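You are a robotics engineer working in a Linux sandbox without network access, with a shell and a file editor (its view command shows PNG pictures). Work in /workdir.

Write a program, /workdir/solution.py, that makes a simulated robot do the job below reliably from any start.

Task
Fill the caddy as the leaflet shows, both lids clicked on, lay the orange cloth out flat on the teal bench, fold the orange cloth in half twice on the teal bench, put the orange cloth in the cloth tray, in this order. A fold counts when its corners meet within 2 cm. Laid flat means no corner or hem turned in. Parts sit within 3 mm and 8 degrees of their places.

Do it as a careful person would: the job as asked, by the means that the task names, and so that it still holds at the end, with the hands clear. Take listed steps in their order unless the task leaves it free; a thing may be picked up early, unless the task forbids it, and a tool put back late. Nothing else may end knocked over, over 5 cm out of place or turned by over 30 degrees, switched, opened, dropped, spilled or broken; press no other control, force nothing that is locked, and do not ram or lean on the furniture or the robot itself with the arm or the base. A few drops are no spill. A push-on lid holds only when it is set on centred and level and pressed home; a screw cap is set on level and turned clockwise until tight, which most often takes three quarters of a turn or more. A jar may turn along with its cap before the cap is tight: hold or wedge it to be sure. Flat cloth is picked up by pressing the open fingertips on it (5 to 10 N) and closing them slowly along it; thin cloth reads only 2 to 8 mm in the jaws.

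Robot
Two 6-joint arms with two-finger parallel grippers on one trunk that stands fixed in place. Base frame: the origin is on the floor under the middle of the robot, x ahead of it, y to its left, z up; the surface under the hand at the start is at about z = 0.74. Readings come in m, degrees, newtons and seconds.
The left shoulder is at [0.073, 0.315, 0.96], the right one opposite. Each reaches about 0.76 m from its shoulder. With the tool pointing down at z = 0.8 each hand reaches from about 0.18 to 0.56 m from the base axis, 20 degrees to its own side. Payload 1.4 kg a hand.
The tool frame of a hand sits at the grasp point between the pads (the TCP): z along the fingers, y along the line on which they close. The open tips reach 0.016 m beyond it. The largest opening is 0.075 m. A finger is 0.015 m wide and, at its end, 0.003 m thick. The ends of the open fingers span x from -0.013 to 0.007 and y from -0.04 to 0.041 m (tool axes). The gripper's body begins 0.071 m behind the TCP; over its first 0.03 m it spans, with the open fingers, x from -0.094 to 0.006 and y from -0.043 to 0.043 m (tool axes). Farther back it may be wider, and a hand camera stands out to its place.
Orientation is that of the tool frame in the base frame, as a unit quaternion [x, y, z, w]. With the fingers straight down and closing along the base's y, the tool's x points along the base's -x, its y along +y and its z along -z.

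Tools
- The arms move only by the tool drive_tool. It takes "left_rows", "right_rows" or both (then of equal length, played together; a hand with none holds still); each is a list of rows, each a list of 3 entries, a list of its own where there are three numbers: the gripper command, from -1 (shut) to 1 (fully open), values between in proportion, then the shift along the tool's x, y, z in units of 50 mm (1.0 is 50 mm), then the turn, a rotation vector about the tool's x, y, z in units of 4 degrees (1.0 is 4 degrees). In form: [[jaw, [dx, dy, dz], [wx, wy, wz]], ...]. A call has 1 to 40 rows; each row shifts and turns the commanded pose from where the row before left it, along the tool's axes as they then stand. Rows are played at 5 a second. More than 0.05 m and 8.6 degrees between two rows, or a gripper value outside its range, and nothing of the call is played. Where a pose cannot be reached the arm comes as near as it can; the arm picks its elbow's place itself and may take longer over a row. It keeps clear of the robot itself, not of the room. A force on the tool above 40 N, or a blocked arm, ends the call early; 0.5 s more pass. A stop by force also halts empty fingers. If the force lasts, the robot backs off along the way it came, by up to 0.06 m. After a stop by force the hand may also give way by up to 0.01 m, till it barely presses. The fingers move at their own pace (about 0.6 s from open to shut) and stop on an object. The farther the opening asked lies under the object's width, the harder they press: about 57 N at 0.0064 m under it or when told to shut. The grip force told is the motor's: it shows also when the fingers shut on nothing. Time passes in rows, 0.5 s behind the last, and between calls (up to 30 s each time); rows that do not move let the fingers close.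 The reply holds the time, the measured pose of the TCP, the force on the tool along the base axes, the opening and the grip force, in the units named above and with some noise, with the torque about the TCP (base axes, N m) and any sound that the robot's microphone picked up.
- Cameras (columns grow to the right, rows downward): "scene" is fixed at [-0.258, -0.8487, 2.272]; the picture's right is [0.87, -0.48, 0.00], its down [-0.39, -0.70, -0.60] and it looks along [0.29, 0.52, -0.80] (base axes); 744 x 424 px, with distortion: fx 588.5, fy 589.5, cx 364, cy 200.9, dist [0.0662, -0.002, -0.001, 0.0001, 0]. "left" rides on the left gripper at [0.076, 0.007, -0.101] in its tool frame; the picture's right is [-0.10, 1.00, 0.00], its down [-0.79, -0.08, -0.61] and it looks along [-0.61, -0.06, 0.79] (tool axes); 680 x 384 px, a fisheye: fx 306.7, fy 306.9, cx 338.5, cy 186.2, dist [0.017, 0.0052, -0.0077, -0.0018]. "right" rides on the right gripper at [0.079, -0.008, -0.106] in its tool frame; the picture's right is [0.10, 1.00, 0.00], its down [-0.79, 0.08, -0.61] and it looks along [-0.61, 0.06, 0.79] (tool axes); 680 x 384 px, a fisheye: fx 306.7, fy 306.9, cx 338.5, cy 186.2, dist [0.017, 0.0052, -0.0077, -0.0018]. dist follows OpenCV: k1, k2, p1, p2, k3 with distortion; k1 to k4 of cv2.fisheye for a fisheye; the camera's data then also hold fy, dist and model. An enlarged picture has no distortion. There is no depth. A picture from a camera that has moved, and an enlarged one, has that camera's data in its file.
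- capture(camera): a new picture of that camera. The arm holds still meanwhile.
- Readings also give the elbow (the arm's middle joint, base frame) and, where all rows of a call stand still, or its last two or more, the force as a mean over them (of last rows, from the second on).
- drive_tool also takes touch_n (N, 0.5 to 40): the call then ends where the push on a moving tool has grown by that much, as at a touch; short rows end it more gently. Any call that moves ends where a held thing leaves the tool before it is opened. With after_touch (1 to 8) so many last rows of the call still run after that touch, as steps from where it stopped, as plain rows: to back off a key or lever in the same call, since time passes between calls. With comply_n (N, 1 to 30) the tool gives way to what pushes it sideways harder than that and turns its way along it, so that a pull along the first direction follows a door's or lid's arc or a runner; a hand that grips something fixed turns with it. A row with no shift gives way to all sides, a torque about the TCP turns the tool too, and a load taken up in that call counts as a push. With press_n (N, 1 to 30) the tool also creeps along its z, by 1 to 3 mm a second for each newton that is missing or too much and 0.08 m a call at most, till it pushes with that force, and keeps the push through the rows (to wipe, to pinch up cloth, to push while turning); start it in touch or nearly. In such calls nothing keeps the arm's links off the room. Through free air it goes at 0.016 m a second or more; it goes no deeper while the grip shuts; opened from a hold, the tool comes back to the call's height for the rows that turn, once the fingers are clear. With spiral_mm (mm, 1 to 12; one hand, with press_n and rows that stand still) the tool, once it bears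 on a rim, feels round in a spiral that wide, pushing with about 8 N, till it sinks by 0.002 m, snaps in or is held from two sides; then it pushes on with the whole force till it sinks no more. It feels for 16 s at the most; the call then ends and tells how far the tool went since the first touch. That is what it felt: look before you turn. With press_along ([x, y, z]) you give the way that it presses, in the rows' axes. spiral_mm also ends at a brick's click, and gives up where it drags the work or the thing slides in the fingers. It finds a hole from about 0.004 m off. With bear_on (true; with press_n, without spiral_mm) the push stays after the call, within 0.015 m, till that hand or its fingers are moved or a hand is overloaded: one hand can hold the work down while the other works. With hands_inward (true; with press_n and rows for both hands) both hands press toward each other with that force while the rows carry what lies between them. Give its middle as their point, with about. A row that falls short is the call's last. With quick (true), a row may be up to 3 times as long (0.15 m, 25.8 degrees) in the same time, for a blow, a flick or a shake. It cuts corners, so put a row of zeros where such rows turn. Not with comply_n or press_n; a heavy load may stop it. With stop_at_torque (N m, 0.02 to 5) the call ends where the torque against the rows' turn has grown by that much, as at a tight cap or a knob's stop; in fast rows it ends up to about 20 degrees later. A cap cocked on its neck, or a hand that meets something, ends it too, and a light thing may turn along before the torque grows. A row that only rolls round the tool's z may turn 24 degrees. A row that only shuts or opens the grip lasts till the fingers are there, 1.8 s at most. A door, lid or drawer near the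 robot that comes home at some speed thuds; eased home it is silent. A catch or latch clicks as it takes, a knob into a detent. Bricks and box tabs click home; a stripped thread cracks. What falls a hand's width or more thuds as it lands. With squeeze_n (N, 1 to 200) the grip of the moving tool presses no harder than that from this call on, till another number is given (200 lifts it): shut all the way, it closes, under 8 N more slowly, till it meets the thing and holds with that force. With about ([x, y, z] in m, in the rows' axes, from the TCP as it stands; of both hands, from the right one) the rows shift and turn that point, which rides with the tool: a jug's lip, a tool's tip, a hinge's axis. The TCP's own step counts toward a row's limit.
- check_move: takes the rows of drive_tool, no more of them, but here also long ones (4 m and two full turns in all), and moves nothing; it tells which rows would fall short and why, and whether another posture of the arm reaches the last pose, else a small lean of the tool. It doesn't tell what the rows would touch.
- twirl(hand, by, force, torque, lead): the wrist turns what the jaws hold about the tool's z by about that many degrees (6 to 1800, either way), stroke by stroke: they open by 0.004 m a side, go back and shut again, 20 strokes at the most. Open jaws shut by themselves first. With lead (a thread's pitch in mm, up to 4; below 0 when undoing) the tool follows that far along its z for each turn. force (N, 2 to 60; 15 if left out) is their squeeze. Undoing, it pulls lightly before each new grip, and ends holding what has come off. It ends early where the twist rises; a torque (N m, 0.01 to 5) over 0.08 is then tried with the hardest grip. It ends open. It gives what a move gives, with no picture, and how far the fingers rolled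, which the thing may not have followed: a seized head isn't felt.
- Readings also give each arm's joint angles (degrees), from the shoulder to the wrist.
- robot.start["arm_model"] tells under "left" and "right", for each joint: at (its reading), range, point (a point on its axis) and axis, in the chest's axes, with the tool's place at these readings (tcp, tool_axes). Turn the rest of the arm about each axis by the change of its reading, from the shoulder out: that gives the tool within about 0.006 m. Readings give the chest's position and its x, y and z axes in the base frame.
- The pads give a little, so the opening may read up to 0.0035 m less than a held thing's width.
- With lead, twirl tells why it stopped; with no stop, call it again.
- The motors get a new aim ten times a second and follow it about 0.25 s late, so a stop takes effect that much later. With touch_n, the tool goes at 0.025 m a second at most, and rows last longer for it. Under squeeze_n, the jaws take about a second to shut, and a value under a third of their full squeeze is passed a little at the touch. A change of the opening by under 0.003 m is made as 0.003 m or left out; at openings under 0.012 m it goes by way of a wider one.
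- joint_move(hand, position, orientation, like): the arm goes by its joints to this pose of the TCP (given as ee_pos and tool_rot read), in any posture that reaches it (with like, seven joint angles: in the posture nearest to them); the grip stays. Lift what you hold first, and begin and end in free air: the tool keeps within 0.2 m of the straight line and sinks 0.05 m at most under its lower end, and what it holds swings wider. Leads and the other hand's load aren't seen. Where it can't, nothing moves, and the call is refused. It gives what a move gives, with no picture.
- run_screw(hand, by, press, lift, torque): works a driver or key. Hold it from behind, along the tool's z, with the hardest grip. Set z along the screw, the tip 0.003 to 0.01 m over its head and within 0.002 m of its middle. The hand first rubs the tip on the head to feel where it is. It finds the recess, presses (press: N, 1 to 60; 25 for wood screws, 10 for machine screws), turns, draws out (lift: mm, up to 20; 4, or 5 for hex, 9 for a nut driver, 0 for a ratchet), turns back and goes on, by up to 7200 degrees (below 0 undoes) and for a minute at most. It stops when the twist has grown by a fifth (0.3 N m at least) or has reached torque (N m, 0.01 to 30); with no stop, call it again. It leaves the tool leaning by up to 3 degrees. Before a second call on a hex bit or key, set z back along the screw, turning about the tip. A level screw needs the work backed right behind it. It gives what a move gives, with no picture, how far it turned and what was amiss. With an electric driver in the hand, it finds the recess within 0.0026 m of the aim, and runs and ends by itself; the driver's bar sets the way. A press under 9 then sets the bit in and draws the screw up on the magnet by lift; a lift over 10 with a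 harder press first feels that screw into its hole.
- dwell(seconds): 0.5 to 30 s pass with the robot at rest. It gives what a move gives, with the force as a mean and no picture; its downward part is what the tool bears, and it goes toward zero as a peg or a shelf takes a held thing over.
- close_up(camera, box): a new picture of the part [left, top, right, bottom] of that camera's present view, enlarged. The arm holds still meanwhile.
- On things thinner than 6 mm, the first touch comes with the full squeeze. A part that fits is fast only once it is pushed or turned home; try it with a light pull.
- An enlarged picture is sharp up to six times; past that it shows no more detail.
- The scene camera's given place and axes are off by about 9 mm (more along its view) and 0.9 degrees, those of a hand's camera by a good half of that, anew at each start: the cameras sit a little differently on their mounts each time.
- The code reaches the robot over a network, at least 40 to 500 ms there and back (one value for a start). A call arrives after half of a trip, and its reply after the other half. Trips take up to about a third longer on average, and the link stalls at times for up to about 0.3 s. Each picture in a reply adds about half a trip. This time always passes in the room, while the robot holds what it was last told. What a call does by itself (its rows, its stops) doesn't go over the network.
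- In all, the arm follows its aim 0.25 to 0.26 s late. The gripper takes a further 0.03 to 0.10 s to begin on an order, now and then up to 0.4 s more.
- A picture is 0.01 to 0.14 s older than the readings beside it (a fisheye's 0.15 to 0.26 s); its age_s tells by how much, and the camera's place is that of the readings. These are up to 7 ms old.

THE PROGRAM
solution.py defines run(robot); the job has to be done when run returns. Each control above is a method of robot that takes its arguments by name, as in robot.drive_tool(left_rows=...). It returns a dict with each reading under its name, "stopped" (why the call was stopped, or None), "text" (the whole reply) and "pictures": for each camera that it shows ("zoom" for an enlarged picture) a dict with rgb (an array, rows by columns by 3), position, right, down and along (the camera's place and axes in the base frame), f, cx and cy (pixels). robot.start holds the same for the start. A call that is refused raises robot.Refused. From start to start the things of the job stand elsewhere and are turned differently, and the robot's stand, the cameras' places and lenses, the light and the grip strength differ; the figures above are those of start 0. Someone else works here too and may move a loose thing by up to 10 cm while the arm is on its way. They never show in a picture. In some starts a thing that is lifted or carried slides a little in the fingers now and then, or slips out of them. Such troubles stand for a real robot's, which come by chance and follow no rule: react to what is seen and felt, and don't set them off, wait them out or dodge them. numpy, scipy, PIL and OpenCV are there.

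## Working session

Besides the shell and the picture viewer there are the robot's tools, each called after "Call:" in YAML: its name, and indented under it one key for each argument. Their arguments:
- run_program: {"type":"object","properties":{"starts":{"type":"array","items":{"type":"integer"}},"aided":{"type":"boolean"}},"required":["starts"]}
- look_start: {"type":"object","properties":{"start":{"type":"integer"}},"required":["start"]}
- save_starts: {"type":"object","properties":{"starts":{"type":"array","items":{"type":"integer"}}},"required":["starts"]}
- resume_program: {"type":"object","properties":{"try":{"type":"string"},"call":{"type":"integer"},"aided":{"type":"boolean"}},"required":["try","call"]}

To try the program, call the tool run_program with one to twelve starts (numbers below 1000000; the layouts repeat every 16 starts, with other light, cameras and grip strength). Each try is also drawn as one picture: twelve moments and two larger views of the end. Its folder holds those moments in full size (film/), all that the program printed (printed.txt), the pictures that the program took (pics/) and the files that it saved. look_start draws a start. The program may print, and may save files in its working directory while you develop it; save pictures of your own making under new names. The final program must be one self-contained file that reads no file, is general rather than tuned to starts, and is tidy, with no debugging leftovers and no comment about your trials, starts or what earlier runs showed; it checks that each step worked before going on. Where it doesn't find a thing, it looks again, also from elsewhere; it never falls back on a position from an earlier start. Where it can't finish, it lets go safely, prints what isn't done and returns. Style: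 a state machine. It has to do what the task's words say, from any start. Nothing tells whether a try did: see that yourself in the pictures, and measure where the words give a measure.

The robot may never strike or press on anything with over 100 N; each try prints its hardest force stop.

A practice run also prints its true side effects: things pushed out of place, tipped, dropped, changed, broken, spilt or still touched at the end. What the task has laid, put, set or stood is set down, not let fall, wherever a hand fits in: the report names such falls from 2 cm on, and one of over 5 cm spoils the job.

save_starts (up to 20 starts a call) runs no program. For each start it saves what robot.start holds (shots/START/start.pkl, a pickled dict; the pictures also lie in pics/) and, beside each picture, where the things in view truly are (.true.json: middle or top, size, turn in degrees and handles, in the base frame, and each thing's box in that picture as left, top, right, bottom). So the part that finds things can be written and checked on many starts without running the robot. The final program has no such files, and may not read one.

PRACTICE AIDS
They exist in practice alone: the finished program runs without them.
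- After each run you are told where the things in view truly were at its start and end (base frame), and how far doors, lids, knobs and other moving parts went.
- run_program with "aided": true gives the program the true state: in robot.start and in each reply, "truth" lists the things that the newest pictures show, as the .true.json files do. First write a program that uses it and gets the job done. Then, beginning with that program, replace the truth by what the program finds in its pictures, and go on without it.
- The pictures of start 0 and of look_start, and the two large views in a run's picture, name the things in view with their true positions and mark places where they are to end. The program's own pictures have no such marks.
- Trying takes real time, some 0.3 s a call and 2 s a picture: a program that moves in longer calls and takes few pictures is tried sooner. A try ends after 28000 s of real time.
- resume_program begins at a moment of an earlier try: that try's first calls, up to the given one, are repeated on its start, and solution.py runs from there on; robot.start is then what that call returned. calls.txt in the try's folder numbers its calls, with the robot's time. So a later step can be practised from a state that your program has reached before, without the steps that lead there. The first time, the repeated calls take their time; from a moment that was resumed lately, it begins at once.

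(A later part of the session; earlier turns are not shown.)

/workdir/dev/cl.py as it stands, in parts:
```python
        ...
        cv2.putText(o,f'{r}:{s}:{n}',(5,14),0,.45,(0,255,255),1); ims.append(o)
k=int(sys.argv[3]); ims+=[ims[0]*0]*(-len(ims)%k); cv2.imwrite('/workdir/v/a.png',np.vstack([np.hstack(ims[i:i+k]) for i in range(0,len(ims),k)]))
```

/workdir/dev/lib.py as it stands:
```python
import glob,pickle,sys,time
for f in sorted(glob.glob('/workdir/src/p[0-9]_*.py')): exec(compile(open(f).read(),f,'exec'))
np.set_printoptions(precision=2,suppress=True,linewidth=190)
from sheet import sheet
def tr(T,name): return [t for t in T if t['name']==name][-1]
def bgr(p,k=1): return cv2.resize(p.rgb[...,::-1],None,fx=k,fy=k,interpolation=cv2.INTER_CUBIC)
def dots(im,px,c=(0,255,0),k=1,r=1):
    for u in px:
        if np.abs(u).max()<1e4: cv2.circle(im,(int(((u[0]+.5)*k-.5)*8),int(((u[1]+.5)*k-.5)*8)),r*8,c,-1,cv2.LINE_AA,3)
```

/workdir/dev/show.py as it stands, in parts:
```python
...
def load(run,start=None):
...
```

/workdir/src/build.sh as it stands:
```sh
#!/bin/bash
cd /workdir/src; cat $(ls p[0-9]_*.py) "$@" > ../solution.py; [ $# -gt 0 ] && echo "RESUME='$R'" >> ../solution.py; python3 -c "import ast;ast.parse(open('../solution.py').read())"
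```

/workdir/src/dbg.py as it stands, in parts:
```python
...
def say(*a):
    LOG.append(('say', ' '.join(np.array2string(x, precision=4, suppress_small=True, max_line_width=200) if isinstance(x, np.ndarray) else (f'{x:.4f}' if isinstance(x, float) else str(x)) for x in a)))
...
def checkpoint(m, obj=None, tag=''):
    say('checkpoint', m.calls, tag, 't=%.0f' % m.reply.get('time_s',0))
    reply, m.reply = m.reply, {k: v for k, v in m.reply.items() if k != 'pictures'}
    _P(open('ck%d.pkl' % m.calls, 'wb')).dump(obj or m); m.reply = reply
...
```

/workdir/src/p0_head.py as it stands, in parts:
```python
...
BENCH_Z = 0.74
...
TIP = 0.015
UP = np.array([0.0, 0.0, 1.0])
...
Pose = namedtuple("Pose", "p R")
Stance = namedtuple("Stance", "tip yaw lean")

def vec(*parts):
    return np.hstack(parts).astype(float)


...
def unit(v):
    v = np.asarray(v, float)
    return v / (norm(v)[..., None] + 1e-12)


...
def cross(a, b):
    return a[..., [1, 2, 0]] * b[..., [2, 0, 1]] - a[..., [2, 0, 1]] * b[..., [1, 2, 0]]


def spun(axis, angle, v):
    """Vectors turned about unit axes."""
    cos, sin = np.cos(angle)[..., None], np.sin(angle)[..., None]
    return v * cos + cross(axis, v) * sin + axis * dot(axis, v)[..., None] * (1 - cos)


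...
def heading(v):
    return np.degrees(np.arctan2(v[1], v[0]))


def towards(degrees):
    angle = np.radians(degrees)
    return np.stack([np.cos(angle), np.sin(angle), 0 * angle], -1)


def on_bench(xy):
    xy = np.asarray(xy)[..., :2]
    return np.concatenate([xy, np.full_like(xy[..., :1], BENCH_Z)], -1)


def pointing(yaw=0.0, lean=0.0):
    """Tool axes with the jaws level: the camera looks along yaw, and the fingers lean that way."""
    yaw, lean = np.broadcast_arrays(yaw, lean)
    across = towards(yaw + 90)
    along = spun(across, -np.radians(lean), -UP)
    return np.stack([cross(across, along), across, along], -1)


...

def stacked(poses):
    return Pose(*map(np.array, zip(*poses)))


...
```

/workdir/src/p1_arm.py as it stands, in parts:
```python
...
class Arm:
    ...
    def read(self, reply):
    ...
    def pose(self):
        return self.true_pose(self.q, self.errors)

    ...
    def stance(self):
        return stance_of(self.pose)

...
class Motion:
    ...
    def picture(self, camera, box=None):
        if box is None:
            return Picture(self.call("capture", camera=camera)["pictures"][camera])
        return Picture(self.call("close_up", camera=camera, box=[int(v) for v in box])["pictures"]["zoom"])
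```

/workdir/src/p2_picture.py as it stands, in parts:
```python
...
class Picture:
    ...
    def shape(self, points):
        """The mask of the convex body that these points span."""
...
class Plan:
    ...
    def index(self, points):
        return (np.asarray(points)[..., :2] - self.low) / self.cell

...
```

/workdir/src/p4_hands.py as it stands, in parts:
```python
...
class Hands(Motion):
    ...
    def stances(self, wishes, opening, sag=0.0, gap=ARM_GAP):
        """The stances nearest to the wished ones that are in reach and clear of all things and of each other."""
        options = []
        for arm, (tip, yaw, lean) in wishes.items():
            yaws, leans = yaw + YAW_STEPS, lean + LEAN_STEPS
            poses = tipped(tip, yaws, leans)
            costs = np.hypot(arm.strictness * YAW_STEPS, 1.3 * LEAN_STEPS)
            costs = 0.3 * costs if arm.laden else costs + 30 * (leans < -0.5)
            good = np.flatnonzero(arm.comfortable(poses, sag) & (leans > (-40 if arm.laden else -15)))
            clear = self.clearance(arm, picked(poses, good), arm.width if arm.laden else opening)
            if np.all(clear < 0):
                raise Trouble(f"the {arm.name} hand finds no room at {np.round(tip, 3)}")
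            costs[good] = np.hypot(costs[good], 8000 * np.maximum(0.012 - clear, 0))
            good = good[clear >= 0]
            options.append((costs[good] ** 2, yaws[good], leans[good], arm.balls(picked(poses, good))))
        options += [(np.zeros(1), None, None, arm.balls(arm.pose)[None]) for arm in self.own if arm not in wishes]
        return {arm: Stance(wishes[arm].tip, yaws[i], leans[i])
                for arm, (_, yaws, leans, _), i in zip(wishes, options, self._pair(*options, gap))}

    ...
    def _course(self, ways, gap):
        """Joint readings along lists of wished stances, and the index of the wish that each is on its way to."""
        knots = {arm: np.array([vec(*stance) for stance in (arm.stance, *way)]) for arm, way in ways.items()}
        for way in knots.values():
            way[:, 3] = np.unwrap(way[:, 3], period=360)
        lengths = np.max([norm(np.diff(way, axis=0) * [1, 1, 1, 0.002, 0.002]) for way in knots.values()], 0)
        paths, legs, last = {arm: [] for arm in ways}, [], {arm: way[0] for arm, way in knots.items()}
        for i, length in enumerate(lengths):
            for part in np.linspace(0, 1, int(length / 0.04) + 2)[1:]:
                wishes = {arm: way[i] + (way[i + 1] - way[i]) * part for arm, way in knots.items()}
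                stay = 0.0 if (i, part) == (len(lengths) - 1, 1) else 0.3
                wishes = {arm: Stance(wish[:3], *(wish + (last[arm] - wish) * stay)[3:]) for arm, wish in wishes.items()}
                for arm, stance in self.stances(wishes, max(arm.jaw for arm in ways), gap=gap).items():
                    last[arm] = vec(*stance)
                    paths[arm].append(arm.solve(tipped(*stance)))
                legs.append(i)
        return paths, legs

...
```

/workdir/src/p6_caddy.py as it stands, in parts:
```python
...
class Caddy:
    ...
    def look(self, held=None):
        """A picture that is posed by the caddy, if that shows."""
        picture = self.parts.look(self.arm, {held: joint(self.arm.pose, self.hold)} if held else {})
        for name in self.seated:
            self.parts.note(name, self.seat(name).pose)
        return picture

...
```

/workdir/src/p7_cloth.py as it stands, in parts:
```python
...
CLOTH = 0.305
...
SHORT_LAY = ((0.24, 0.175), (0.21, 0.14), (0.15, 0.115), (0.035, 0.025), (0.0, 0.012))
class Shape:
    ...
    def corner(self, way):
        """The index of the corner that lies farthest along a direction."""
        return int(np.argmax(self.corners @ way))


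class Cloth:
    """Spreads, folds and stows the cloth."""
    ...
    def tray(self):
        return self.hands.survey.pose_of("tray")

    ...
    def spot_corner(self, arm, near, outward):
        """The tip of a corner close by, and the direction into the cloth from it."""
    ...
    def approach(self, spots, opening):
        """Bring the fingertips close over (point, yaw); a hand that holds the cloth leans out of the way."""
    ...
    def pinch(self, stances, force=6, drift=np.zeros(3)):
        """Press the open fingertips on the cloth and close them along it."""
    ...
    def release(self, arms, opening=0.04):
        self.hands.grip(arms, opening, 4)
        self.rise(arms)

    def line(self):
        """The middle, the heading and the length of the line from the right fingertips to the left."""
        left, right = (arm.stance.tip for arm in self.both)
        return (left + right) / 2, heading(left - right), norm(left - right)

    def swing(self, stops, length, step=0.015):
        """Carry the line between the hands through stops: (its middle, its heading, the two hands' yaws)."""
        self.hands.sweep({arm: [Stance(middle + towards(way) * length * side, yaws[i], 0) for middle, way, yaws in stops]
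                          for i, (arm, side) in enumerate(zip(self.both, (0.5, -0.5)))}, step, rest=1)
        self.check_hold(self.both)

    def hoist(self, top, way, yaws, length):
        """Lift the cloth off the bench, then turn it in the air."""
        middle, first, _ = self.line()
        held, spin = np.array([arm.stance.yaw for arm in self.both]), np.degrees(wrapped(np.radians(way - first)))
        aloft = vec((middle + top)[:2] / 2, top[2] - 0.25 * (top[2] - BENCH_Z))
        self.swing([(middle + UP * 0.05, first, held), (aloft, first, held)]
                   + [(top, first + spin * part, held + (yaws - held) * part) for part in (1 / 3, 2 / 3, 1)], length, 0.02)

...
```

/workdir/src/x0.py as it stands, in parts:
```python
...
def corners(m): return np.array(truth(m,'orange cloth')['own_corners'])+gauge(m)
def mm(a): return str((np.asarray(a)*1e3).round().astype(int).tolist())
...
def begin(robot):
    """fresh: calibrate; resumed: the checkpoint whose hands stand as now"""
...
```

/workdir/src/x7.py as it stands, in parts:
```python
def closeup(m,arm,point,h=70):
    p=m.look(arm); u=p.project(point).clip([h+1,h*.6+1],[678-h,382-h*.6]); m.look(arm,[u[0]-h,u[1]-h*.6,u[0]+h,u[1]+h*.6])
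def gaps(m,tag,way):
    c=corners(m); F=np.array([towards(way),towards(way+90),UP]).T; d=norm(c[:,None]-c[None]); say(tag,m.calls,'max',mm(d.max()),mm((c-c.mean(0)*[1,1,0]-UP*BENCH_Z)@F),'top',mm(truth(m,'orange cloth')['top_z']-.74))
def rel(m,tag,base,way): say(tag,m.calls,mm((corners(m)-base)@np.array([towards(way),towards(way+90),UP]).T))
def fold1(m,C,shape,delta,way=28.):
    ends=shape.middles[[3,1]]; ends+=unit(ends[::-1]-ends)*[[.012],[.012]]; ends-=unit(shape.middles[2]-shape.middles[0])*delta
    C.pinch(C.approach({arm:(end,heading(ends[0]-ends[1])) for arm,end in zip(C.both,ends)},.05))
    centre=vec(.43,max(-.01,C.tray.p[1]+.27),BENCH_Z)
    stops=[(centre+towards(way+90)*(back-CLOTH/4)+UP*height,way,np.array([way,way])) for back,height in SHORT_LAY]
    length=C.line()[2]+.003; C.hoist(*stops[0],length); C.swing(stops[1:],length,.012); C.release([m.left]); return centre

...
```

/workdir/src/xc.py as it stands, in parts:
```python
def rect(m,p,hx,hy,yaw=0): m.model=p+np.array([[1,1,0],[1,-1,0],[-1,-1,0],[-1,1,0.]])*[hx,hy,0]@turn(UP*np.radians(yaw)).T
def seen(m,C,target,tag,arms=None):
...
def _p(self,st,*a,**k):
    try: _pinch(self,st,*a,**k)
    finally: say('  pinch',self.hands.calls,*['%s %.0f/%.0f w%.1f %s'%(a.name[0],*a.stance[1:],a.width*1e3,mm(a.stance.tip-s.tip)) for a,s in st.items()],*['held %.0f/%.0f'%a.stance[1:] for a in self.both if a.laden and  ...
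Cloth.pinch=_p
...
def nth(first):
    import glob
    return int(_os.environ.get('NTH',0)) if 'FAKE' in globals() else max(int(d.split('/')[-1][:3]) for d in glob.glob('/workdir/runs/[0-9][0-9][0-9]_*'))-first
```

```bash
cd /workdir; cat runs/085_start0/say.txt; ls runs/085_start0/pics | grep png; cd dev; cat show.py | head -40; python3 - <<'EOF'
from show import *
LOG,calls,P=load(85,'0')
for e in LOG:
    if e[0]=='call' and e[2]=='drive_tool':
        r=e[4]; print(e[1],[k for k in e[3]],r['stopped'],np.round(r['left_ee_pos'],3),r['left_width'],np.round(r['right_ee_pos'],3),r['right_width'])
EOF
```

```text
  pinch 154 r 37/4 w2.0 [-4, 7, -1]
  corner 158 off [-10, -33, 0] true [[-6, 3, 10], [6, 13, 8]]
  pinch 167 l -41/25 w2.0 [-9, -16, 1] held 113/44
EXC Trouble('the cloth is not in the fingers') [('work', 2024), ('zfold', 2011), ('swing', 1760), ('check_hold', 1742)]
178_right.png
193_left.png
from lib import *
def load(run,start=None):
    d=glob.glob('/workdir/runs/%03d_start%s'%(run,'*' if start is None else start))[0]
    LOG=pickle.load(open(d+'/log.pkl','rb')); calls={e[1]:e for e in LOG if e[0]=='call'}; P={}
    for e in LOG:
        if e[0]=='look':
            r=calls[e[1]][4]; p=Picture(list(r['pictures'].values())[0]); p.pose=Pose(*e[3]); p.tool=Pose(*e[4]); p.opening=e[5]; p.state=e[6]; p.hand=e[2]; p.truth={t['name']:t for t in r.get('truth',[])}
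            p.unmasked=p.clear.copy()
            for pts in finger_points(p.opening,.002):
                for part in (pts[:18],pts[9:]): p.hide(to_world(p.tool,part))
            p.hide(to_world(p.tool, block([-0.1, -0.06, -0.13], [0.007, 0.06, -0.061], 6)))
            P[e[1]]=p
    return LOG,calls,P
if __name__=='__main__':
    LOG,calls,P=load(int(sys.argv[1]),sys.argv[2]); ims=[]
    for n,p in P.items():
        im=bgr(p); im[p.clear==0]//=2; sv=Survey([]); sv.state=p.state
        for name in FIXTURES:
            po=sv.pose_of(name); dots(im,p.project(placed(po,box_outline(FIXTURES[name],to_local(po,p.pose.p))).points),(0,0,255))
        cv2.putText(im,str(n),(5,28),0,1,(0,255,255),2); ims.append(im)
    sheet(ims,4,450)
145 ['right_rows'] None [0.33 0.11 1.02] 0.0 [ 0.35 -0.14  0.86] 0.0
146 ['right_rows'] None [0.33 0.11 1.02] 0.0 [ 0.35 -0.15  0.82] 0.0496
147 ['right_rows'] None [0.33 0.11 1.02] 0.0 [ 0.35 -0.15  0.77] 0.0496
148 ['right_rows'] None [0.33 0.12 1.02] 0.0 [ 0.35 -0.15  0.77] 0.0496
149 ['right_rows'] None [0.33 0.12 1.02] 0.0 [ 0.35 -0.15  0.76] 0.0496
150 ['right_rows'] None [0.33 0.12 1.02] 0.0 [ 0.35 -0.15  0.76] 0.0495
151 ['right_rows'] stopped in row 6 (right hand): the held thing left the tool; the commanded pose is now the measured one [0.33 0.12 1.02] 0.0 [ 0.34 -0.14  0.76] 0.0218
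152 ['right_rows'] None [0.33 0.12 1.02] 0.0 [ 0.34 -0.14  0.76] 0.0218
153 ['right_rows'] None [0.33 0.12 1.02] 0.0 [ 0.34 -0.14  0.76] 0.002
154 ['right_rows'] None [0.33 0.12 1.02] 0.0 [ 0.34 -0.14  0.76] 0.002
155 ['right_rows'] None [0.33 0.12 1.02] 0.0 [ 0.34 -0.15  0.76] 0.002
156 ['left_rows'] None [ 0.28 -0.03  0.82] 0.0 [ 0.34 -0.15  0.76] 0.002
157 ['left_rows'] None [ 0.28 -0.02  0.82] 0.07 [ 0.34 -0.15  0.76] 0.002
159 ['left_rows'] None [ 0.29 -0.06  0.78] 0.0699 [ 0.35 -0.15  0.76] 0.002
160 ['left_rows'] None [ 0.29 -0.06  0.78] 0.0697 [ 0.35 -0.15  0.76] 0.002
161 ['left_rows'] None [ 0.29 -0.06  0.78] 0.0695 [ 0.35 -0.15  0.76] 0.002
162 ['left_rows'] None [ 0.29 -0.07  0.78] 0.0695 [ 0.35 -0.15  0.76] 0.002
163 ['left_rows'] None [ 0.29 -0.07  0.78] 0.0694 [ 0.35 -0.15  0.76] 0.002
164 ['left_rows'] stopped in row 14 (left hand): the force on the tool passed its limit at 40 N (the readings are from after the stop); the commanded pose is now the measured one [ 0.28 -0.08  0.76] 0.0024 [ 0.35 -0.15  0.76] 0.002
165 ['left_rows'] None [ 0.28 -0.08  0.76] 0.0046 [ 0.35 -0.15  0.76] 0.002
166 ['left_rows'] None [ 0.28 -0.08  0.76] 0.002 [ 0.35 -0.15  0.76] 0.002
167 ['left_rows'] None [ 0.28 -0.08  0.76] 0.002 [ 0.35 -0.15  0.76] 0.002
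168 ['left_rows', 'right_rows'] None [ 0.29 -0.08  0.8 ] 0.0 [ 0.36 -0.14  0.8 ] 0.002
```

View /workdir/runs/085_start0/film.png

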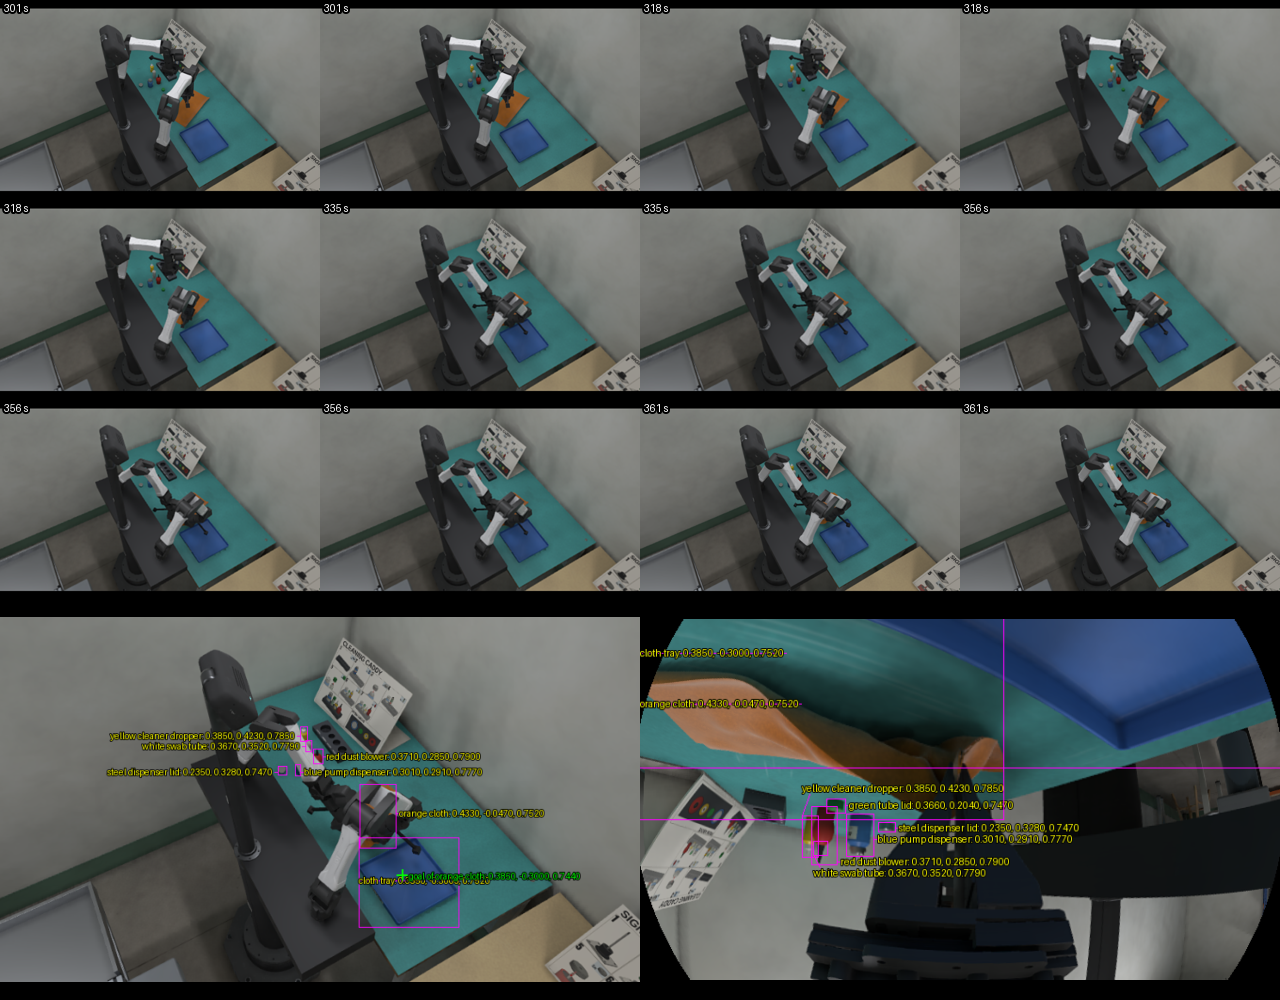

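```bash
cd /workdir/runs; grep -H -E "^(fold2|free|wiped|tray|fold1)" 0[5-8]*/say.txt | sed 's/\/say.txt//; s/_start/:/; s/len .*span [^g]*//' | cut -c1-135 | tail -62
```

```text
053:20:fold2 146 open 0.5000 top 0.7610 A0.37 gaps [310, 310]
054:20:fold2 146 open 0.2500 top 0.7860 A0.25 gaps [30, 44]
055:20:fold2 144 open 0.2300 top 0.7780 A0.22 gaps [70, 74]
056:20:fold2 147 open 0.2200 top 0.7840 A0.21 gaps [35, 41]
057:20:fold1 107 [[310, 118, -8], [306, 120, -7], [-5, 130, -8], [-3, 140, -9]]
057:20:fold2 134 open 0.2700 top 0.7640 A0.27 gaps [33, 36]
061:20:fold2 141 open 0.2100 top 0.7770 A0.20 gaps [17, 20]
062:20:free 129 [[-2, 1, 4], [0, 0, 3], [-42, 13, 16], [-47, 6, 28]] -72/20 -25/0
062:20:wiped 140 [[2, 1, 1], [0, 1, 1], [9, 6, 9], [8, 8, 6]] -72/20 -25/-0
063:20:free 130 [[-9, -2, 7], [-1, -3, 9], [-48, -5, 19], [-67, -30, 20]] -72/20 -25/0
063:20:wiped 141 [[8, -3, 3], [-1, 0, 5], [-39, -5, 3], [-52, -20, 23]] -72/19 -25/-0
069:0:fold1 141 open 0.48 top 30 A0.53 U0.492 gaps [12, 14]
069:0:free 164 [[2, 9, 1], [-36, 5, 4], [-28, 0, 30], [-11, 21, 2]]
069:0:wiped 175 [[2, 9, 1], [32, 7, 7], [47, -12, 1], [-10, 21, 2]]
069:0:fold2 182 open 0.27 top 30 A0.27 U0.741 gaps [50, 66]
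069:0:tray 201 open 0.28 top 31 A0.27 U0.740 gaps [48, 66]
069:16:fold1 125 open 0.48 top 31 A0.52 U0.507 gaps [9, 23]
069:48:fold1 149 open 0.48 top 28 A0.53 U0.501 gaps [12, 13]
069:48:free 174 [[1, -1, 1], [-113, -1, 16], [-36, 9, 9], [-18, 15, 2]]
069:48:wiped 185 [[1, -2, 1], [-106, 3, 14], [16, -1, 11], [-11, 15, 3]]
069:48:fold2 192 open 0.25 top 53 A0.24 U0.768 gaps [108, 121]
069:48:tray 209 open 0.25 top 39 A0.25 U0.763 gaps [117, 126]
078:0:fold1 145 open 0.53 top 15 A0.54 U0.546 gaps [20, 23]
079:0:fold2 169 open 0.29 top 30 A0.29 U0.724 gaps [42, 46]
079:0:free 169 max 46 [[5, 22, 2], [4, 17, 1], [-12, -15, 1], [4, -24, 7]] top 30
081:0:fold1 144 open 0.50 top 16 A0.51 U0.521 gaps [11, 18]
081:0:fold2 178 open 0.21 top 41 A0.20 U0.808 gaps [120, 120]
081:0:free 178 max 120 [[58, -3, 1], [-55, -11, 2], [-61, 14, 1], [58, -1, 2]] top 41
082:0:fold2 179 open 0.31 top 45 A0.30 U0.708 gaps [181, 185]
082:0:free 179 max 185 [[46, -89, 4], [20, -63, 1], [-39, 71, 1], [-27, 81, 1]] top 45
083:0:fold2 181 open 0.29 top 39 A0.30 U0.714 gaps [103, 119]
083:0:free 181 max 119 [[33, -20, 1], [12, -56, 2], [-43, 50, 1], [-3, 25, 1]] top 39
```

```bash
cd /workdir/src; grep -n "Stance(\|stance_of\|tipped(\|pointing(" p5_parts.py p6_caddy.py p3_survey.py; python3 - <<'EOF'
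import re
s=open('p0_head.py').read()
s=s.replace('Stance = namedtuple("Stance", "tip yaw lean")','Stance = namedtuple("Stance", "tip yaw lean roll", defaults=(0.0, 0.0))')
a=s.index('def pointing('); b=s.index('def stacked(')
s=s[:a]+'''def pointing(yaw=0.0, lean=0.0, roll=0.0):
    """Tool axes: the camera looks along yaw; the fingers lean that way, and roll to its left."""
    yaw, lean, roll = np.broadcast_arrays(yaw, lean, roll)
    across, down = (spun(towards(yaw), np.radians(roll), v) for v in (towards(yaw + 90), -UP))
    along = spun(across, -np.radians(lean), down)
    return np.stack([cross(across, along), across, along], -1)


def tipped(tip, yaw, lean, roll=0.0):
    """The tool's pose with the lowest edge of its fingertips at a point."""
    rot, edge = pointing(yaw, lean, roll), 0.006 * np.clip(np.asarray(lean) / 10, -1, 1)
    return Pose(tip - rot[..., 2] * TIP - rot[..., 0] * edge[..., None], rot)


def stance_of(pose):
    _, across, along = pose.R.T
    yaw = heading(cross(across, UP))
    lean, roll = np.degrees(np.arcsin(np.clip([along @ towards(yaw), across[2]], -1, 1)))
    return Stance(pose.p - tipped(0, yaw, lean, roll).p, yaw, lean, roll)


'''+s[b:]
open('p0_head.py','w').write(s)
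s=open('p4_hands.py').read()
s=s.replace("for arm, (tip, yaw, lean) in wishes.items():","for arm, (tip, yaw, lean, roll) in wishes.items():").replace("poses = tipped(tip, yaws, leans)","poses = tipped(tip, yaws, leans, roll)")
s=s.replace("return {arm: Stance(wishes[arm].tip, yaws[i], leans[i])","return {arm: wishes[arm]._replace(yaw=yaws[i], lean=leans[i])")
s=s.replace("* [1, 1, 1, 0.002, 0.002])","* np.repeat([1, 0.002], 3))")
s=s.replace("wishes = {arm: Stance(wish[:3], *(wish + (last[arm] - wish) * stay)[3:]) for arm, wish in wishes.items()}","wishes = {arm: Stance(wish[:3], *(wish + (last[arm] - wish) * stay)[3:5], wish[5]) for arm, wish in wishes.items()}")
open('p4_hands.py','w').write(s)
s=open('xc.py').read()
s=s.replace("%.0f/%.0f w","%.0f/%.0f/%.0f w").replace("held %.0f/%.0f","held %.0f/%.0f/%.0f"); open('xc.py','w').write(s)
EOF
grep -n "stance\b\|\.stance" p5_parts.py p6_caddy.py | head -20; cat ../dev/fake.py
```

```text
p6_caddy.py:18:    rot = place.R @ pointing(yaw) @ pointing().T @ hold.R.T
p6_caddy.py:50:                goals = (hands.viewing(arm, vec(x, y, BENCH_Z), pointing(yaw, lean), 0.35) for lean in range(0, 50, 5))
p6_caddy.py:103:                axes = pointing(0, lean).T
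"""kinematic dry run: python3 fake.py RUN_START CALL"""
import sys,pickle,os,numpy as np,copy
from scipy.spatial.transform import Rotation as Ro
G={'__name__':'sol','FAKE':int(os.environ.get('K',0))}; exec(compile(open('/workdir/solution.py').read(),'solution.py','exec'),G)
class Fake:
    class Refused(Exception): pass
    def __init__(s,run,call):
        LOG=pickle.load(open(f'/workdir/runs/{run}/log.pkl','rb')); C=[e for e in LOG if e[0]=='call' and e[1]<=call]
        st=pickle.load(open('/workdir/shots/%d/start.pkl'%(int(run.split('start')[1])%16),'rb'))
        s.start={**st,**[e[4] for e in C if 'left_ee_pos' in e[4]][-1]}; s.start['pictures']=st['pictures']; s.t=0; s.n=0
        s.arms={n:G['Arm'](n,st) for n in ('left','right')}
        for a in s.arms.values(): a.read(s.start); a.told=a.chain.forward(a.q)
        s.truth=[t for e in C for t in e[4].get('truth',[])]
    def reply(s,**k):
        s.n+=1; r={'time_s':s.t,'stopped':None,'text':'','pictures':{},'truth':s.truth}
        for n,a in s.arms.items():
            p=a.chain.forward(a.q); q=np.zeros(7); q[G['JOINTS']]=np.degrees(a.q)
            r.update({n+'_ee_pos':p.p,n+'_tool_rot':Ro.from_matrix(p.R).as_quat(),n+'_joint angles':q,n+'_width':max(a.jaw,.002),n+'_finger_force':0,n+'_force':np.zeros(3),n+'_torque':np.zeros(3)})
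        r.update(k); return r
    def drive_tool(s,**k):
        for n,a in s.arms.items():
            rows=k.get(n+'_rows') or []
            for j,d,w in rows:
                a.told=G['Pose'](a.told.p+a.told.R@np.array(d)*.05,a.told.R@G['turn'](np.radians(w)*4)); a.jaw=(j+1)/2*.075
                q=a.chain.inverse(a.told)
                if a.chain.room(q)<-.01: print('UNREACHABLE',s.n,n,a.told.p)
                else: a.q=a.q+np.sign(q-a.q)*np.maximum(np.abs(q-a.q)-a.drag[1],0)
            if rows: dt=len(rows)*.2
        s.t+=dt+.8; return s.reply()
    def joint_move(s,hand,position,orientation,like=None):
        a=s.arms[hand]; a.told=G['Pose'](np.array(position),Ro.from_quat(orientation).as_matrix()); return s.reply()
    def dwell(s,seconds): s.t+=seconds; return s.reply()
    def pic(s,camera):
        d=dict(s.start['pictures'][camera])
        if camera in s.arms:
            a=s.arms[camera]; t=a.chain.forward(a.q); R=t.R@a.mount.R
            d.update(position=t.p+t.R@a.mount.p,right=R[:,0],down=R[:,1],along=R[:,2])
        return d
    def capture(s,camera): return s.reply(pictures={camera:s.pic(camera)})
    def close_up(s,camera,box): return s.reply(pictures={'zoom':s.pic(camera)})
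os.makedirs('/tmp/fake',exist_ok=True); os.chdir('/tmp/fake')
r=Fake(sys.argv[1],int(sys.argv[2])); G['run'](r); print('calls',r.n,'t %.0f'%r.t)
if len(sys.argv)>3: print(open('say.txt').read())
```

```bash
cd /workdir/src; python3 - <<'EOF'
s=open('p7_cloth.py').read()
s=s.replace("""[Stance(middle + towards(way) * length * side, yaws[i], 0) for middle, way, yaws in stops]""","""[Stance(middle + towards(way) * length * side, *vec(yaws[i])) for middle, way, yaws in stops]""")
open('p7_cloth.py','w').write(s)
s=open('x7.py').read()
a=s.index('def fold1(')
s=s[:a]+'''def fold1(m,C,shape,delta,way=28.,roll=35):
    ends=shape.middles[[3,1]]; ends+=unit(ends[::-1]-ends)*[[.012],[.012]]; ends-=unit(shape.middles[2]-shape.middles[0])*delta
    C.pinch(C.approach({arm:(end,heading(ends[0]-ends[1])) for arm,end in zip(C.both,ends)},.05))
    centre=vec(.46,max(-.01,C.tray.p[1]+.28),BENCH_Z)
    stops=[(centre+towards(way+90)*(back-CLOTH/4)+UP*height,way,np.array([way,way])) for back,height in SHORT_LAY]
    length=C.line()[2]+.003; C.hoist(*stops[0],length); C.swing([(*s[:2],[[way,0,0],[way,0,roll*k/3]]) for k,s in enumerate(stops[1:])],length,.012); C.release([m.left]); return centre

def zfold(m,C,s,depth,op,w2):
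    L,R=C.both; way=m.way; near=np.array([s.corners[s.corner(towards(way+a))] for a in (135,225)]); way=heading(s.corners[s.corner(towards(way+45))]-near[0])
    L.strictness=5; R.strictness=8
    st=C.approach({L:(near[0]+towards(way-45)*depth,way-45)},op)[L]
    tip,inward=C.spot_corner(L,near[0],towards(way+135))
    C.pinch({L:st._replace(tip=tip+inward*depth+UP*.001)})
    middle,hd,ln=C.line(); att=lambda w:[[w-45,20,0],[w,0,25]]; fw=towards(w2); L.strictness=R.strictness=4
    base=vec(.335,middle[1]+.05,BENCH_Z); at=lambda s_,h:(base+fw*s_+UP*h,w2+90,att(w2))
    C.swing([(middle+UP*.04+towards(way)*.01,hd,att(way))],ln); closeup(m,L,L.stance.tip,130)
    C.swing([(middle+UP*.22+towards(way)*.09,hd,att(way)),at(.03,.31),at(-.03,.30)],ln,.015); m.look(L); m.picture('scene'); rel(m,'hung',base,w2)
    C.swing([at(0,.265),at(.12,.19),at(.205,.135),at(.14,.125),at(.085,.09),at(.06,.045)],ln,.012); m.look(L); rel(m,'over',base,w2)
    say(' tips',mm((np.array([a.stance.tip for a in C.both])-base)@np.array([fw,towards(w2+90),UP]).T),*['%.0f/%.0f/%.0f'%a.stance[1:] for a in C.both])
    for a in C.both: closeup(m,a,a.stance.tip-UP*.025-fw*.03,170)
    c=corners(m); low=c[np.argsort(c[:,2])[:2]].mean(0); goal=on_bench(low)+fw*(depth*.7+.008)-towards(w2+90)*(depth*.7+.004+ln/2)
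    if 'FAKE' in globals(): goal=base
    C.swing([(goal+UP*.012,w2+90,att(w2))],ln,.008); m.look(L); rel(m,'down',base,w2); C.release(C.both,.05); L.strictness=R.strictness=1; m.way=w2
    return goal+fw*.055
def work(robot):
    m=begin(robot); C=Cloth(m); k=nth(86)
    if 'FAKE' in globals(): m.maps={}; rect(m,C.site,.152,.152); m.flat=seen(m,C,C.site,'x'); m.truth={'orange cloth':{'own_corners':m.model,'top_z':0},'cleaning caddy':{'centre':[0,0]},'cloth tray':{'centre':[0,0]}}
    if not hasattr(m,'strip'): m.way=22.; c=fold1(m,C,m.flat,.004,m.way); rect(m,c,.152,.076,m.way); m.strip=seen(m,C,c,'fold1',[m.left]); checkpoint(m,tag='strip')
    c=zfold(m,C,m.strip,.024,.07,0.)
    rect(m,c,.076,.076,m.way); m.packet=seen(m,C,c,'fold2'); gaps(m,'free',m.way); checkpoint(m,tag='packet')
'''
open('x7.py','w').write(s)
EOF
R=069_start0/ck124 ./build.sh dbg.py x0.py xc.py x7.py; cd ../dev; for xy in .49,.1 .54,0 .44,.1 .54,.2; do XY=$xy NTH=0 G="EXC|UNR|calls|pinch |drop|tips" W=170 bash dry.sh 0; done
```

```text
== 0
calls 53 t 100 |   pinch 43 l 90/2/2 w2.0 [-10, 7, -12] r 90/-0/1 w2.0 [-4, -3, -11] |   drop 45 l -2/44/-0 w2.0 [625, -26, 753] |   pinch 59 l -23/10/1 w2.0 [-8, 10, -13] held 22/0/35 |  tips [[60, 75, 45], [60, -75, 45]] -45/20/-0 0/0/25 |   drop 74 l -45/20/-0 w2.0 [335, 60, 752] r 0/0/25 w2.0 [335, -91, 752] | 
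== 0
calls 53 t 100 |   pinch 43 l 78/2/2 w2.0 [-10, 10, -18] r 90/-0/1 w2.0 [-7, -1, -12] |   drop 45 l -2/44/-0 w2.0 [626, -26, 753] |   pinch 59 l -23/10/1 w2.0 [-8, 10, -13] held 22/0/35 |  tips [[60, 75, 45], [60, -75, 45]] -45/20/-0 0/-0/25 |   drop 74 l -45/20/-0 w2.0 [335, 59, 752] r 0/-0/25 w2.0 [335, -91, 752] | 
== 0
calls 53 t 101 |   pinch 43 l 90/2/2 w2.0 [-10, 7, -12] r 90/-0/1 w2.0 [-4, -2, -11] |   drop 45 l -2/44/-0 w2.0 [625, -26, 753] |   pinch 59 l -23/10/1 w2.0 [-8, 10, -13] held 22/0/35 |  tips [[60, 75, 45], [60, -75, 45]] -45/20/-0 0/0/25 |   drop 74 l -45/20/-0 w2.0 [335, 60, 752] r 0/0/25 w2.0 [335, -91, 752] | 
== 0
calls 53 t 99 |   pinch 43 l 90/2/2 w2.0 [-11, 4, -12] r 90/-1/1 w2.0 [-5, -4, -18] |   drop 45 l 16/36/-0 w2.0 [625, 63, 753] |   pinch 59 l -23/10/1 w2.0 [-8, 8, -9] held 22/-4/35 |  tips [[60, 74, 45], [60, -74, 45]] -45/20/-0 0/-0/25 |   drop 74 l -45/20/-0 w2.0 [335, 147, 752] r 0/-0/25 w2.0 [335, 0, 752] | 
```

Call:
resume_program:
  try: "069_start0"
  call: 124
  aided: true

```text
start 0: the program ran to its end; ended at 388 s after 56 calls; force stops 0; side effects: none; picture: runs/086_start0/film.png
truly, at the start (base frame, m): blue pump dispenser middle [0.301, 0.291, 0.777], turned 115.0 degrees; white swab tube middle [0.367, 0.352, 0.779], turned 116.0 degrees; yellow cleaner dropper middle [0.385, 0.423, 0.785], turned -160.0 degrees; red dust blower middle [0.371, 0.285, 0.79], turned 88.0 degrees; steel dispenser lid middle [0.235, 0.328, 0.747], turned -95.0 degrees; green tube lid middle [0.36, 0.19, 0.747], turned -172.0 degrees; orange cloth middle [0.378, -0.047, 0.756], its own corners [[0.403, -0.012, 0.741], [0.451, -0.062, 0.741], [0.28, -0.117, 0.741], [0.263, 0.033, 0.743]], 31%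 lying open; teal bench top [0.49, 0.1, 0.74], turned -90.0 degrees; cloth tray top [0.385, -0.3, 0.744], turned -90.0 degrees; cleaning caddy middle [0.485, 0.36, 0.753], turned -90.0 degrees; cloth tray middle [0.385, -0.3, 0.752], turned -90.0 degrees
truly, at the end (base frame, m): blue pump dispenser middle [0.301, 0.291, 0.777], turned 115.0 degrees; white swab tube middle [0.367, 0.352, 0.779], turned 116.0 degrees; yellow cleaner dropper middle [0.385, 0.423, 0.785], turned -160.0 degrees; red dust blower middle [0.371, 0.285, 0.79], turned 88.0 degrees; steel dispenser lid middle [0.235, 0.328, 0.747], turned -95.0 degrees; green tube lid middle [0.366, 0.199, 0.747], turned -141.0 degrees; orange cloth middle [0.441, -0.023, 0.749], its own corners [[0.338, 0.016, 0.741], [0.379, 0.018, 0.755], [0.396, 0.022, 0.775], [0.42, 0.069, 0.752]], 27% lying open; teal bench top [0.49, 0.1, 0.74], turned -90.0 degrees; cloth tray top [0.385, -0.3, 0.744], turned -90.0 degrees; cloth tray middle [0.385, -0.3, 0.752], turned -90.0 degrees; cleaning caddy middle [0.485, 0.36, 0.753], turned -90.0 degrees
```

```bash
cd /workdir; cat runs/086_start0/say.txt; ls runs/086_start0/pics | grep png | tr '\n' ' '
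```

```text
  pinch 133 l 91/0/-1 w2.2 [4, 0, 0] r 91/-0/-1 w1.9 [1, 1, -2]
  drop 139 l -2/44/-0 w2.2 [616, -35, 754]
fold1 146 open 0.49 top 25 A0.53 U0.509 len [159, 314, 154, 307] span [167, 181, 179, 174] gaps [5, 16]
checkpoint 146 strip t=0
  corner 149 off [0, -2, 0] true [[-4, 2, 9], [-6, 4, 11]]
  pinch 156 l -26/21/-1 w2.6 [0, -7, -2] held 16/1/36
hung 162 [[-35, 59, 31], [-55, 67, 304], [-32, 51, 331], [-36, 78, 79]]
over 165 [[6, 44, 1], [42, 67, 30], [61, 48, 69], [88, 96, 14]]
 tips [[58, 52, 44], [61, -51, 46]] -45/32/-1 0/1/26
down 171 [[6, 44, 1], [47, 51, 14], [74, 41, 37], [88, 96, 13]]
  drop 171 l -45/32/-0 w2.4 [408, 21, 753] r 1/0/25 w1.9 [407, -83, 752]
fold2 180 open 0.27 top 36 A0.28 U0.732 len [104, 152, 214, 225] span [104, 99, 107, 118] gaps [67, 98]
free 180 max 98 [[-45, -15, 1], [-4, -13, 15], [13, -9, 35], [37, 38, 12]] top 36
checkpoint 180 packet t=0
153_right.png 176_left.png 178_left.png 182_left.png 192_left.png 193_zoom.png 195_left.png 196_scene.png 199_left.png 200_left.png 201_zoom.png 202_right.png 203_zoom.png 206_left.png 212_left.png 213_right.png 215_left.png 216_right.png 
```

```bash
cd /workdir; cat > dev/pp.py <<'EOF'
import sys,cv2,numpy as np,glob
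"""pp.py RUN_START px cols n n n : raw pictures by file number"""
d=glob.glob('/workdir/runs/%s*'%sys.argv[1])[0]; W=int(sys.argv[2]); k=int(sys.argv[3]); H=int(W*.565); ims=[]
for n in sys.argv[4:]:
    im=cv2.imread(glob.glob(d+'/pics/%03d_*.png'%int(n))[0]); s=min(W/im.shape[1],H/im.shape[0]); im=cv2.resize(im,None,fx=s,fy=s,interpolation=cv2.INTER_AREA); o=np.zeros((H,W,3),np.uint8); o[:im.shape[0],:im.shape[1]]=im[:H,:W]; cv2.putText(o,n,(4,14),0,.5,(0,255,255),1); ims.append(o)
ims+=[ims[0]*0]*(-len(ims)%k); cv2.imwrite('/workdir/v/a.png',np.vstack([np.hstack(ims[i:i+k]) for i in range(0,len(ims),k)]))
EOF
python3 dev/pp.py 086 460 3 182 193 195 196 200 202 206 212 213
```

```text
(no output)
```

View /workdir/v/a.png

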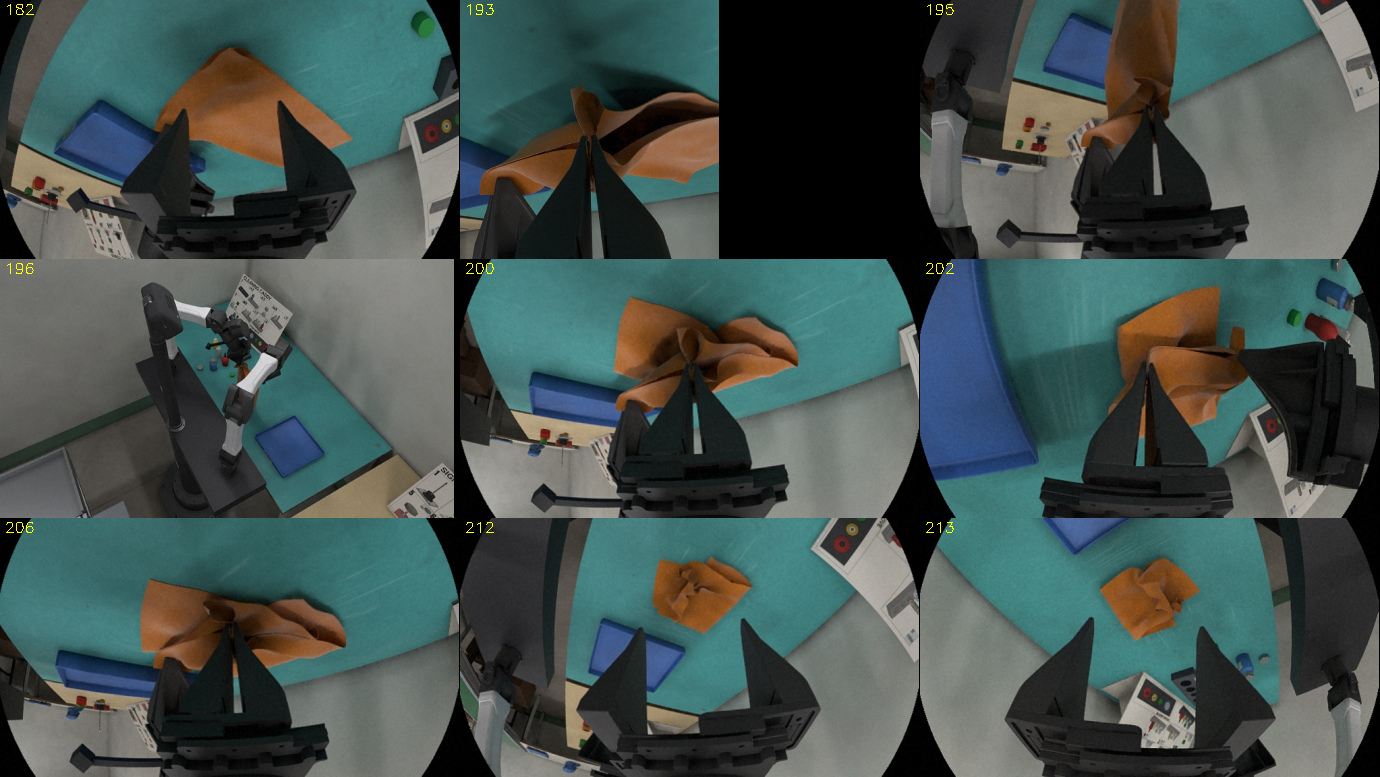

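```bash
cd /workdir; cat runs/079_start0/say.txt runs/080_start0/say.txt; grep -n "^def fold2" -A22 runs/079_start0/solution.py | cut -c1-260; tail -12 runs/079_start0/solution.py | cut -c1-250; ls runs/079_start0/pics | grep png | tr '\n' ' '
```

```text
edge [411, 57, 740] [476, -88, 740] true mid [157, -154, -156, 154]
gap 12
pinched 155 w [19, 15] L [-1, -9] R [2, 14]
  pair gap 11
hung 158 max 54 [[11, 25, 45], [-11, 18, 50], [-17, -20, 50], [17, -22, 46]] top 204
  pair gap 18
laid 160 max 47 [[5, 22, 2], [4, 17, 1], [-12, -15, 1], [3, -25, 7]] top 32
fold2 169 open 0.29 top 30 A0.29 U0.724 len [170, 162, 170, 148] span [114, 113, 121, 111] gaps [42, 46]
free 169 max 46 [[5, 22, 2], [4, 17, 1], [-12, -15, 1], [4, -24, 7]] top 30
checkpoint 169 packet t=0
edge [411, 57, 740] [476, -88, 740] true mid [157, -154, -156, 154]
gap 23
pinched 155 w [20, 17] L [-3, -5] R [-1, 14]
  pair gap 22
EXC Trouble('stopped time_s: 328.3\nleft_ee_pos: [0.4032, 0.0513, 0.7941]\nleft_tool_rot: [-0.202, 0.979, -0.036, -0.019]\nleft_force: [-0.9, 0.4, -2.0]\nleft_torque: [-0.06, 0.0, 0.05]\nleft_width: 0.0009\nleft_finger_force: 0') [('work', 2040), ('fold2', 2034), ('pair', 2017)]
2020:def fold2(m,C,s,kind,lay):
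2021-    L,R=C.both; side=int(np.argmax(s.middles@towards(m.way+90))); a,b=s.corners[side],s.corners[(side+1)%4]; out=cross(unit(b-a),UP); way=heading(out)-90; along=towards(way)
2022-    mid=(s.middles[(side+1)%4]+s.middles[(side+3)%4])/2; near=s.outline[np.abs((s.outline-mid)@along)<.02]; depth=(near-mid)@out
2023-    edge,crease=mid+out*depth[depth>0].mean(),mid+out*depth[depth<0].mean(); say('edge',mm(edge),mm(crease),'true mid',mm((corners(m)-mid)@along))
2024-    goals={R:tipped(crease+out*.012+UP*.001,way+90,23 if kind=='B' else 36)}; op=.05
2025-    if kind=='B': goals[L]=tipped(edge-out*.007+UP*.001,way-90,22); drift=0*UP
2026-    else:
2027-        op=.04; rot=turn(cross(UP,out)*np.radians(10))@pointing(way); goals[L]=Pose(edge+out*.006-rot@vec(0,op/2,TIP),rot); drift=-out*.026
2028-    say('gap',mm(apart(L.balls(goals[L]),R.balls(goals[R]))))
2029-    up=lambda h:{a:shifted(g,UP*h) for a,g in goals.items()}
2030-    m.travel(up(.05),.86,jaws=op,rest=1); m.straight(up(.014),.012,rest=1); m.settle(up(.014),.0012,3); m.straight(goals,.004); m.push({L:-5*UP,R:-6*UP})
2031-    n=11; m.play({a:[(shifted(a.told,d*p),op*(1-p)) for p in np.arange(1,n+1)/n] for a,d in ((L,drift),(R,0*UP))}); m.grip(C.both,0.,2)
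2032-    say('pinched',m.calls,'w',mm([L.width*10,R.width*10]),'L',mm((L.stance.tip-edge)@np.array([along,out]).T),'R',mm((R.stance.tip-crease)@np.array([along,out]).T))
2033-    middle,hd,_=C.line(); centre=vec(.41,middle[1],BENCH_Z); hd2=90+m.way*.5; fw=towards(hd2-90)
2034-    pair(m,C,[(middle+UP*.06,hd,0),(middle+UP*.19,hd,-12)],.012,.004); closeup(m,L,L.stance.tip-UP*.03,150); gaps(m,'hung',way)
2035-    pair(m,C,[(centre+fw*(back-CLOTH/4)+UP*h,hd2,t) for back,h,t in lay],.012); m.look(L); gaps(m,'laid',hd2-90)
2036-    m.grip(C.both,.04,4); m.straight({a:shifted(a.pose,UP*.07) for a in C.both},.01); m.way=hd2-90; return centre
2037-def work(robot):
2038-    m=begin(robot); C=Cloth(m); k=nth(79)
2039-    if 'FAKE' in globals(): m.maps={}; m.way=28.; rect(m,vec(.43,-.01,.74),.152,.076,28); m.strip=seen(m,C,C.site,'x'); m.truth={'orange cloth':{'own_corners':m.model,'top_z':0},'cleaning caddy':{'centre':[0,0]},'cloth tray':{'centre':[0,0]}}
2040-    c=fold2(m,C,m.strip,'BA'[k%2],((.2,.18,-10),(.18,.145,-10),(.13,.11,-10),(.035,.03,-5),(0,.015,0)))
2041-    rect(m,c,.076,.076,m.way); m.packet=seen(m,C,c,'fold2'); gaps(m,'free',m.way); checkpoint(m,tag='packet')
2042-RESUME='078_start0/ck145'
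    n=11; m.play({a:[(shifted(a.told,d*p),op*(1-p)) for p in np.arange(1,n+1)/n] for a,d in ((L,drift),(R,0*UP))}); m.grip(C.both,0.,2)
    say('pinched',m.calls,'w',mm([L.width*10,R.width*10]),'L',mm((L.stance.tip-edge)@np.array([along,out]).T),'R',mm((R.stance.tip-crease)@np.array([along,out]).T))
    middle,hd,_=C.line(); centre=vec(.41,middle[1],BENCH_Z); hd2=90+m.way*.5; fw=towards(hd2-90)
    pair(m,C,[(middle+UP*.06,hd,0),(middle+UP*.19,hd,-12)],.012,.004); closeup(m,L,L.stance.tip-UP*.03,150); gaps(m,'hung',way)
    pair(m,C,[(centre+fw*(back-CLOTH/4)+UP*h,hd2,t) for back,h,t in lay],.012); m.look(L); gaps(m,'laid',hd2-90)
    m.grip(C.both,.04,4); m.straight({a:shifted(a.pose,UP*.07) for a in C.both},.01); m.way=hd2-90; return centre
def work(robot):
    m=begin(robot); C=Cloth(m); k=nth(79)
    if 'FAKE' in globals(): m.maps={}; m.way=28.; rect(m,vec(.43,-.01,.74),.152,.076,28); m.strip=seen(m,C,C.site,'x'); m.truth={'orange cloth':{'own_corners':m.model,'top_z':0},'cleaning caddy':{'centre':[0,0]},'cloth tray':{'centre':[0,0]}}
    c=fold2(m,C,m.strip,'BA'[k%2],((.2,.18,-10),(.18,.145,-10),(.13,.11,-10),(.035,.03,-5),(0,.015,0)))
    rect(m,c,.076,.076,m.way); m.packet=seen(m,C,c,'fold2'); gaps(m,'free',m.way); checkpoint(m,tag='packet')
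RESUME='078_start0/ck145'
178_right.png 191_left.png 192_zoom.png 195_left.png 200_left.png 201_right.png 203_left.png 204_right.png 
```

```bash
cd /workdir; python3 dev/pp.py 079 680 2 192 195 203 204; python3 - <<'EOF'
import cv2
a=cv2.imread('/workdir/v/a.png')
import numpy as np
z=[cv2.resize(a[384+20:384+20+170,c-150:c+150],(680,384),interpolation=cv2.INTER_CUBIC) for c in (330,680+350)]
cv2.imwrite('/workdir/v/a.png',np.vstack([a[:384],np.hstack(z)]))
EOF
```

```text
(no output)
```

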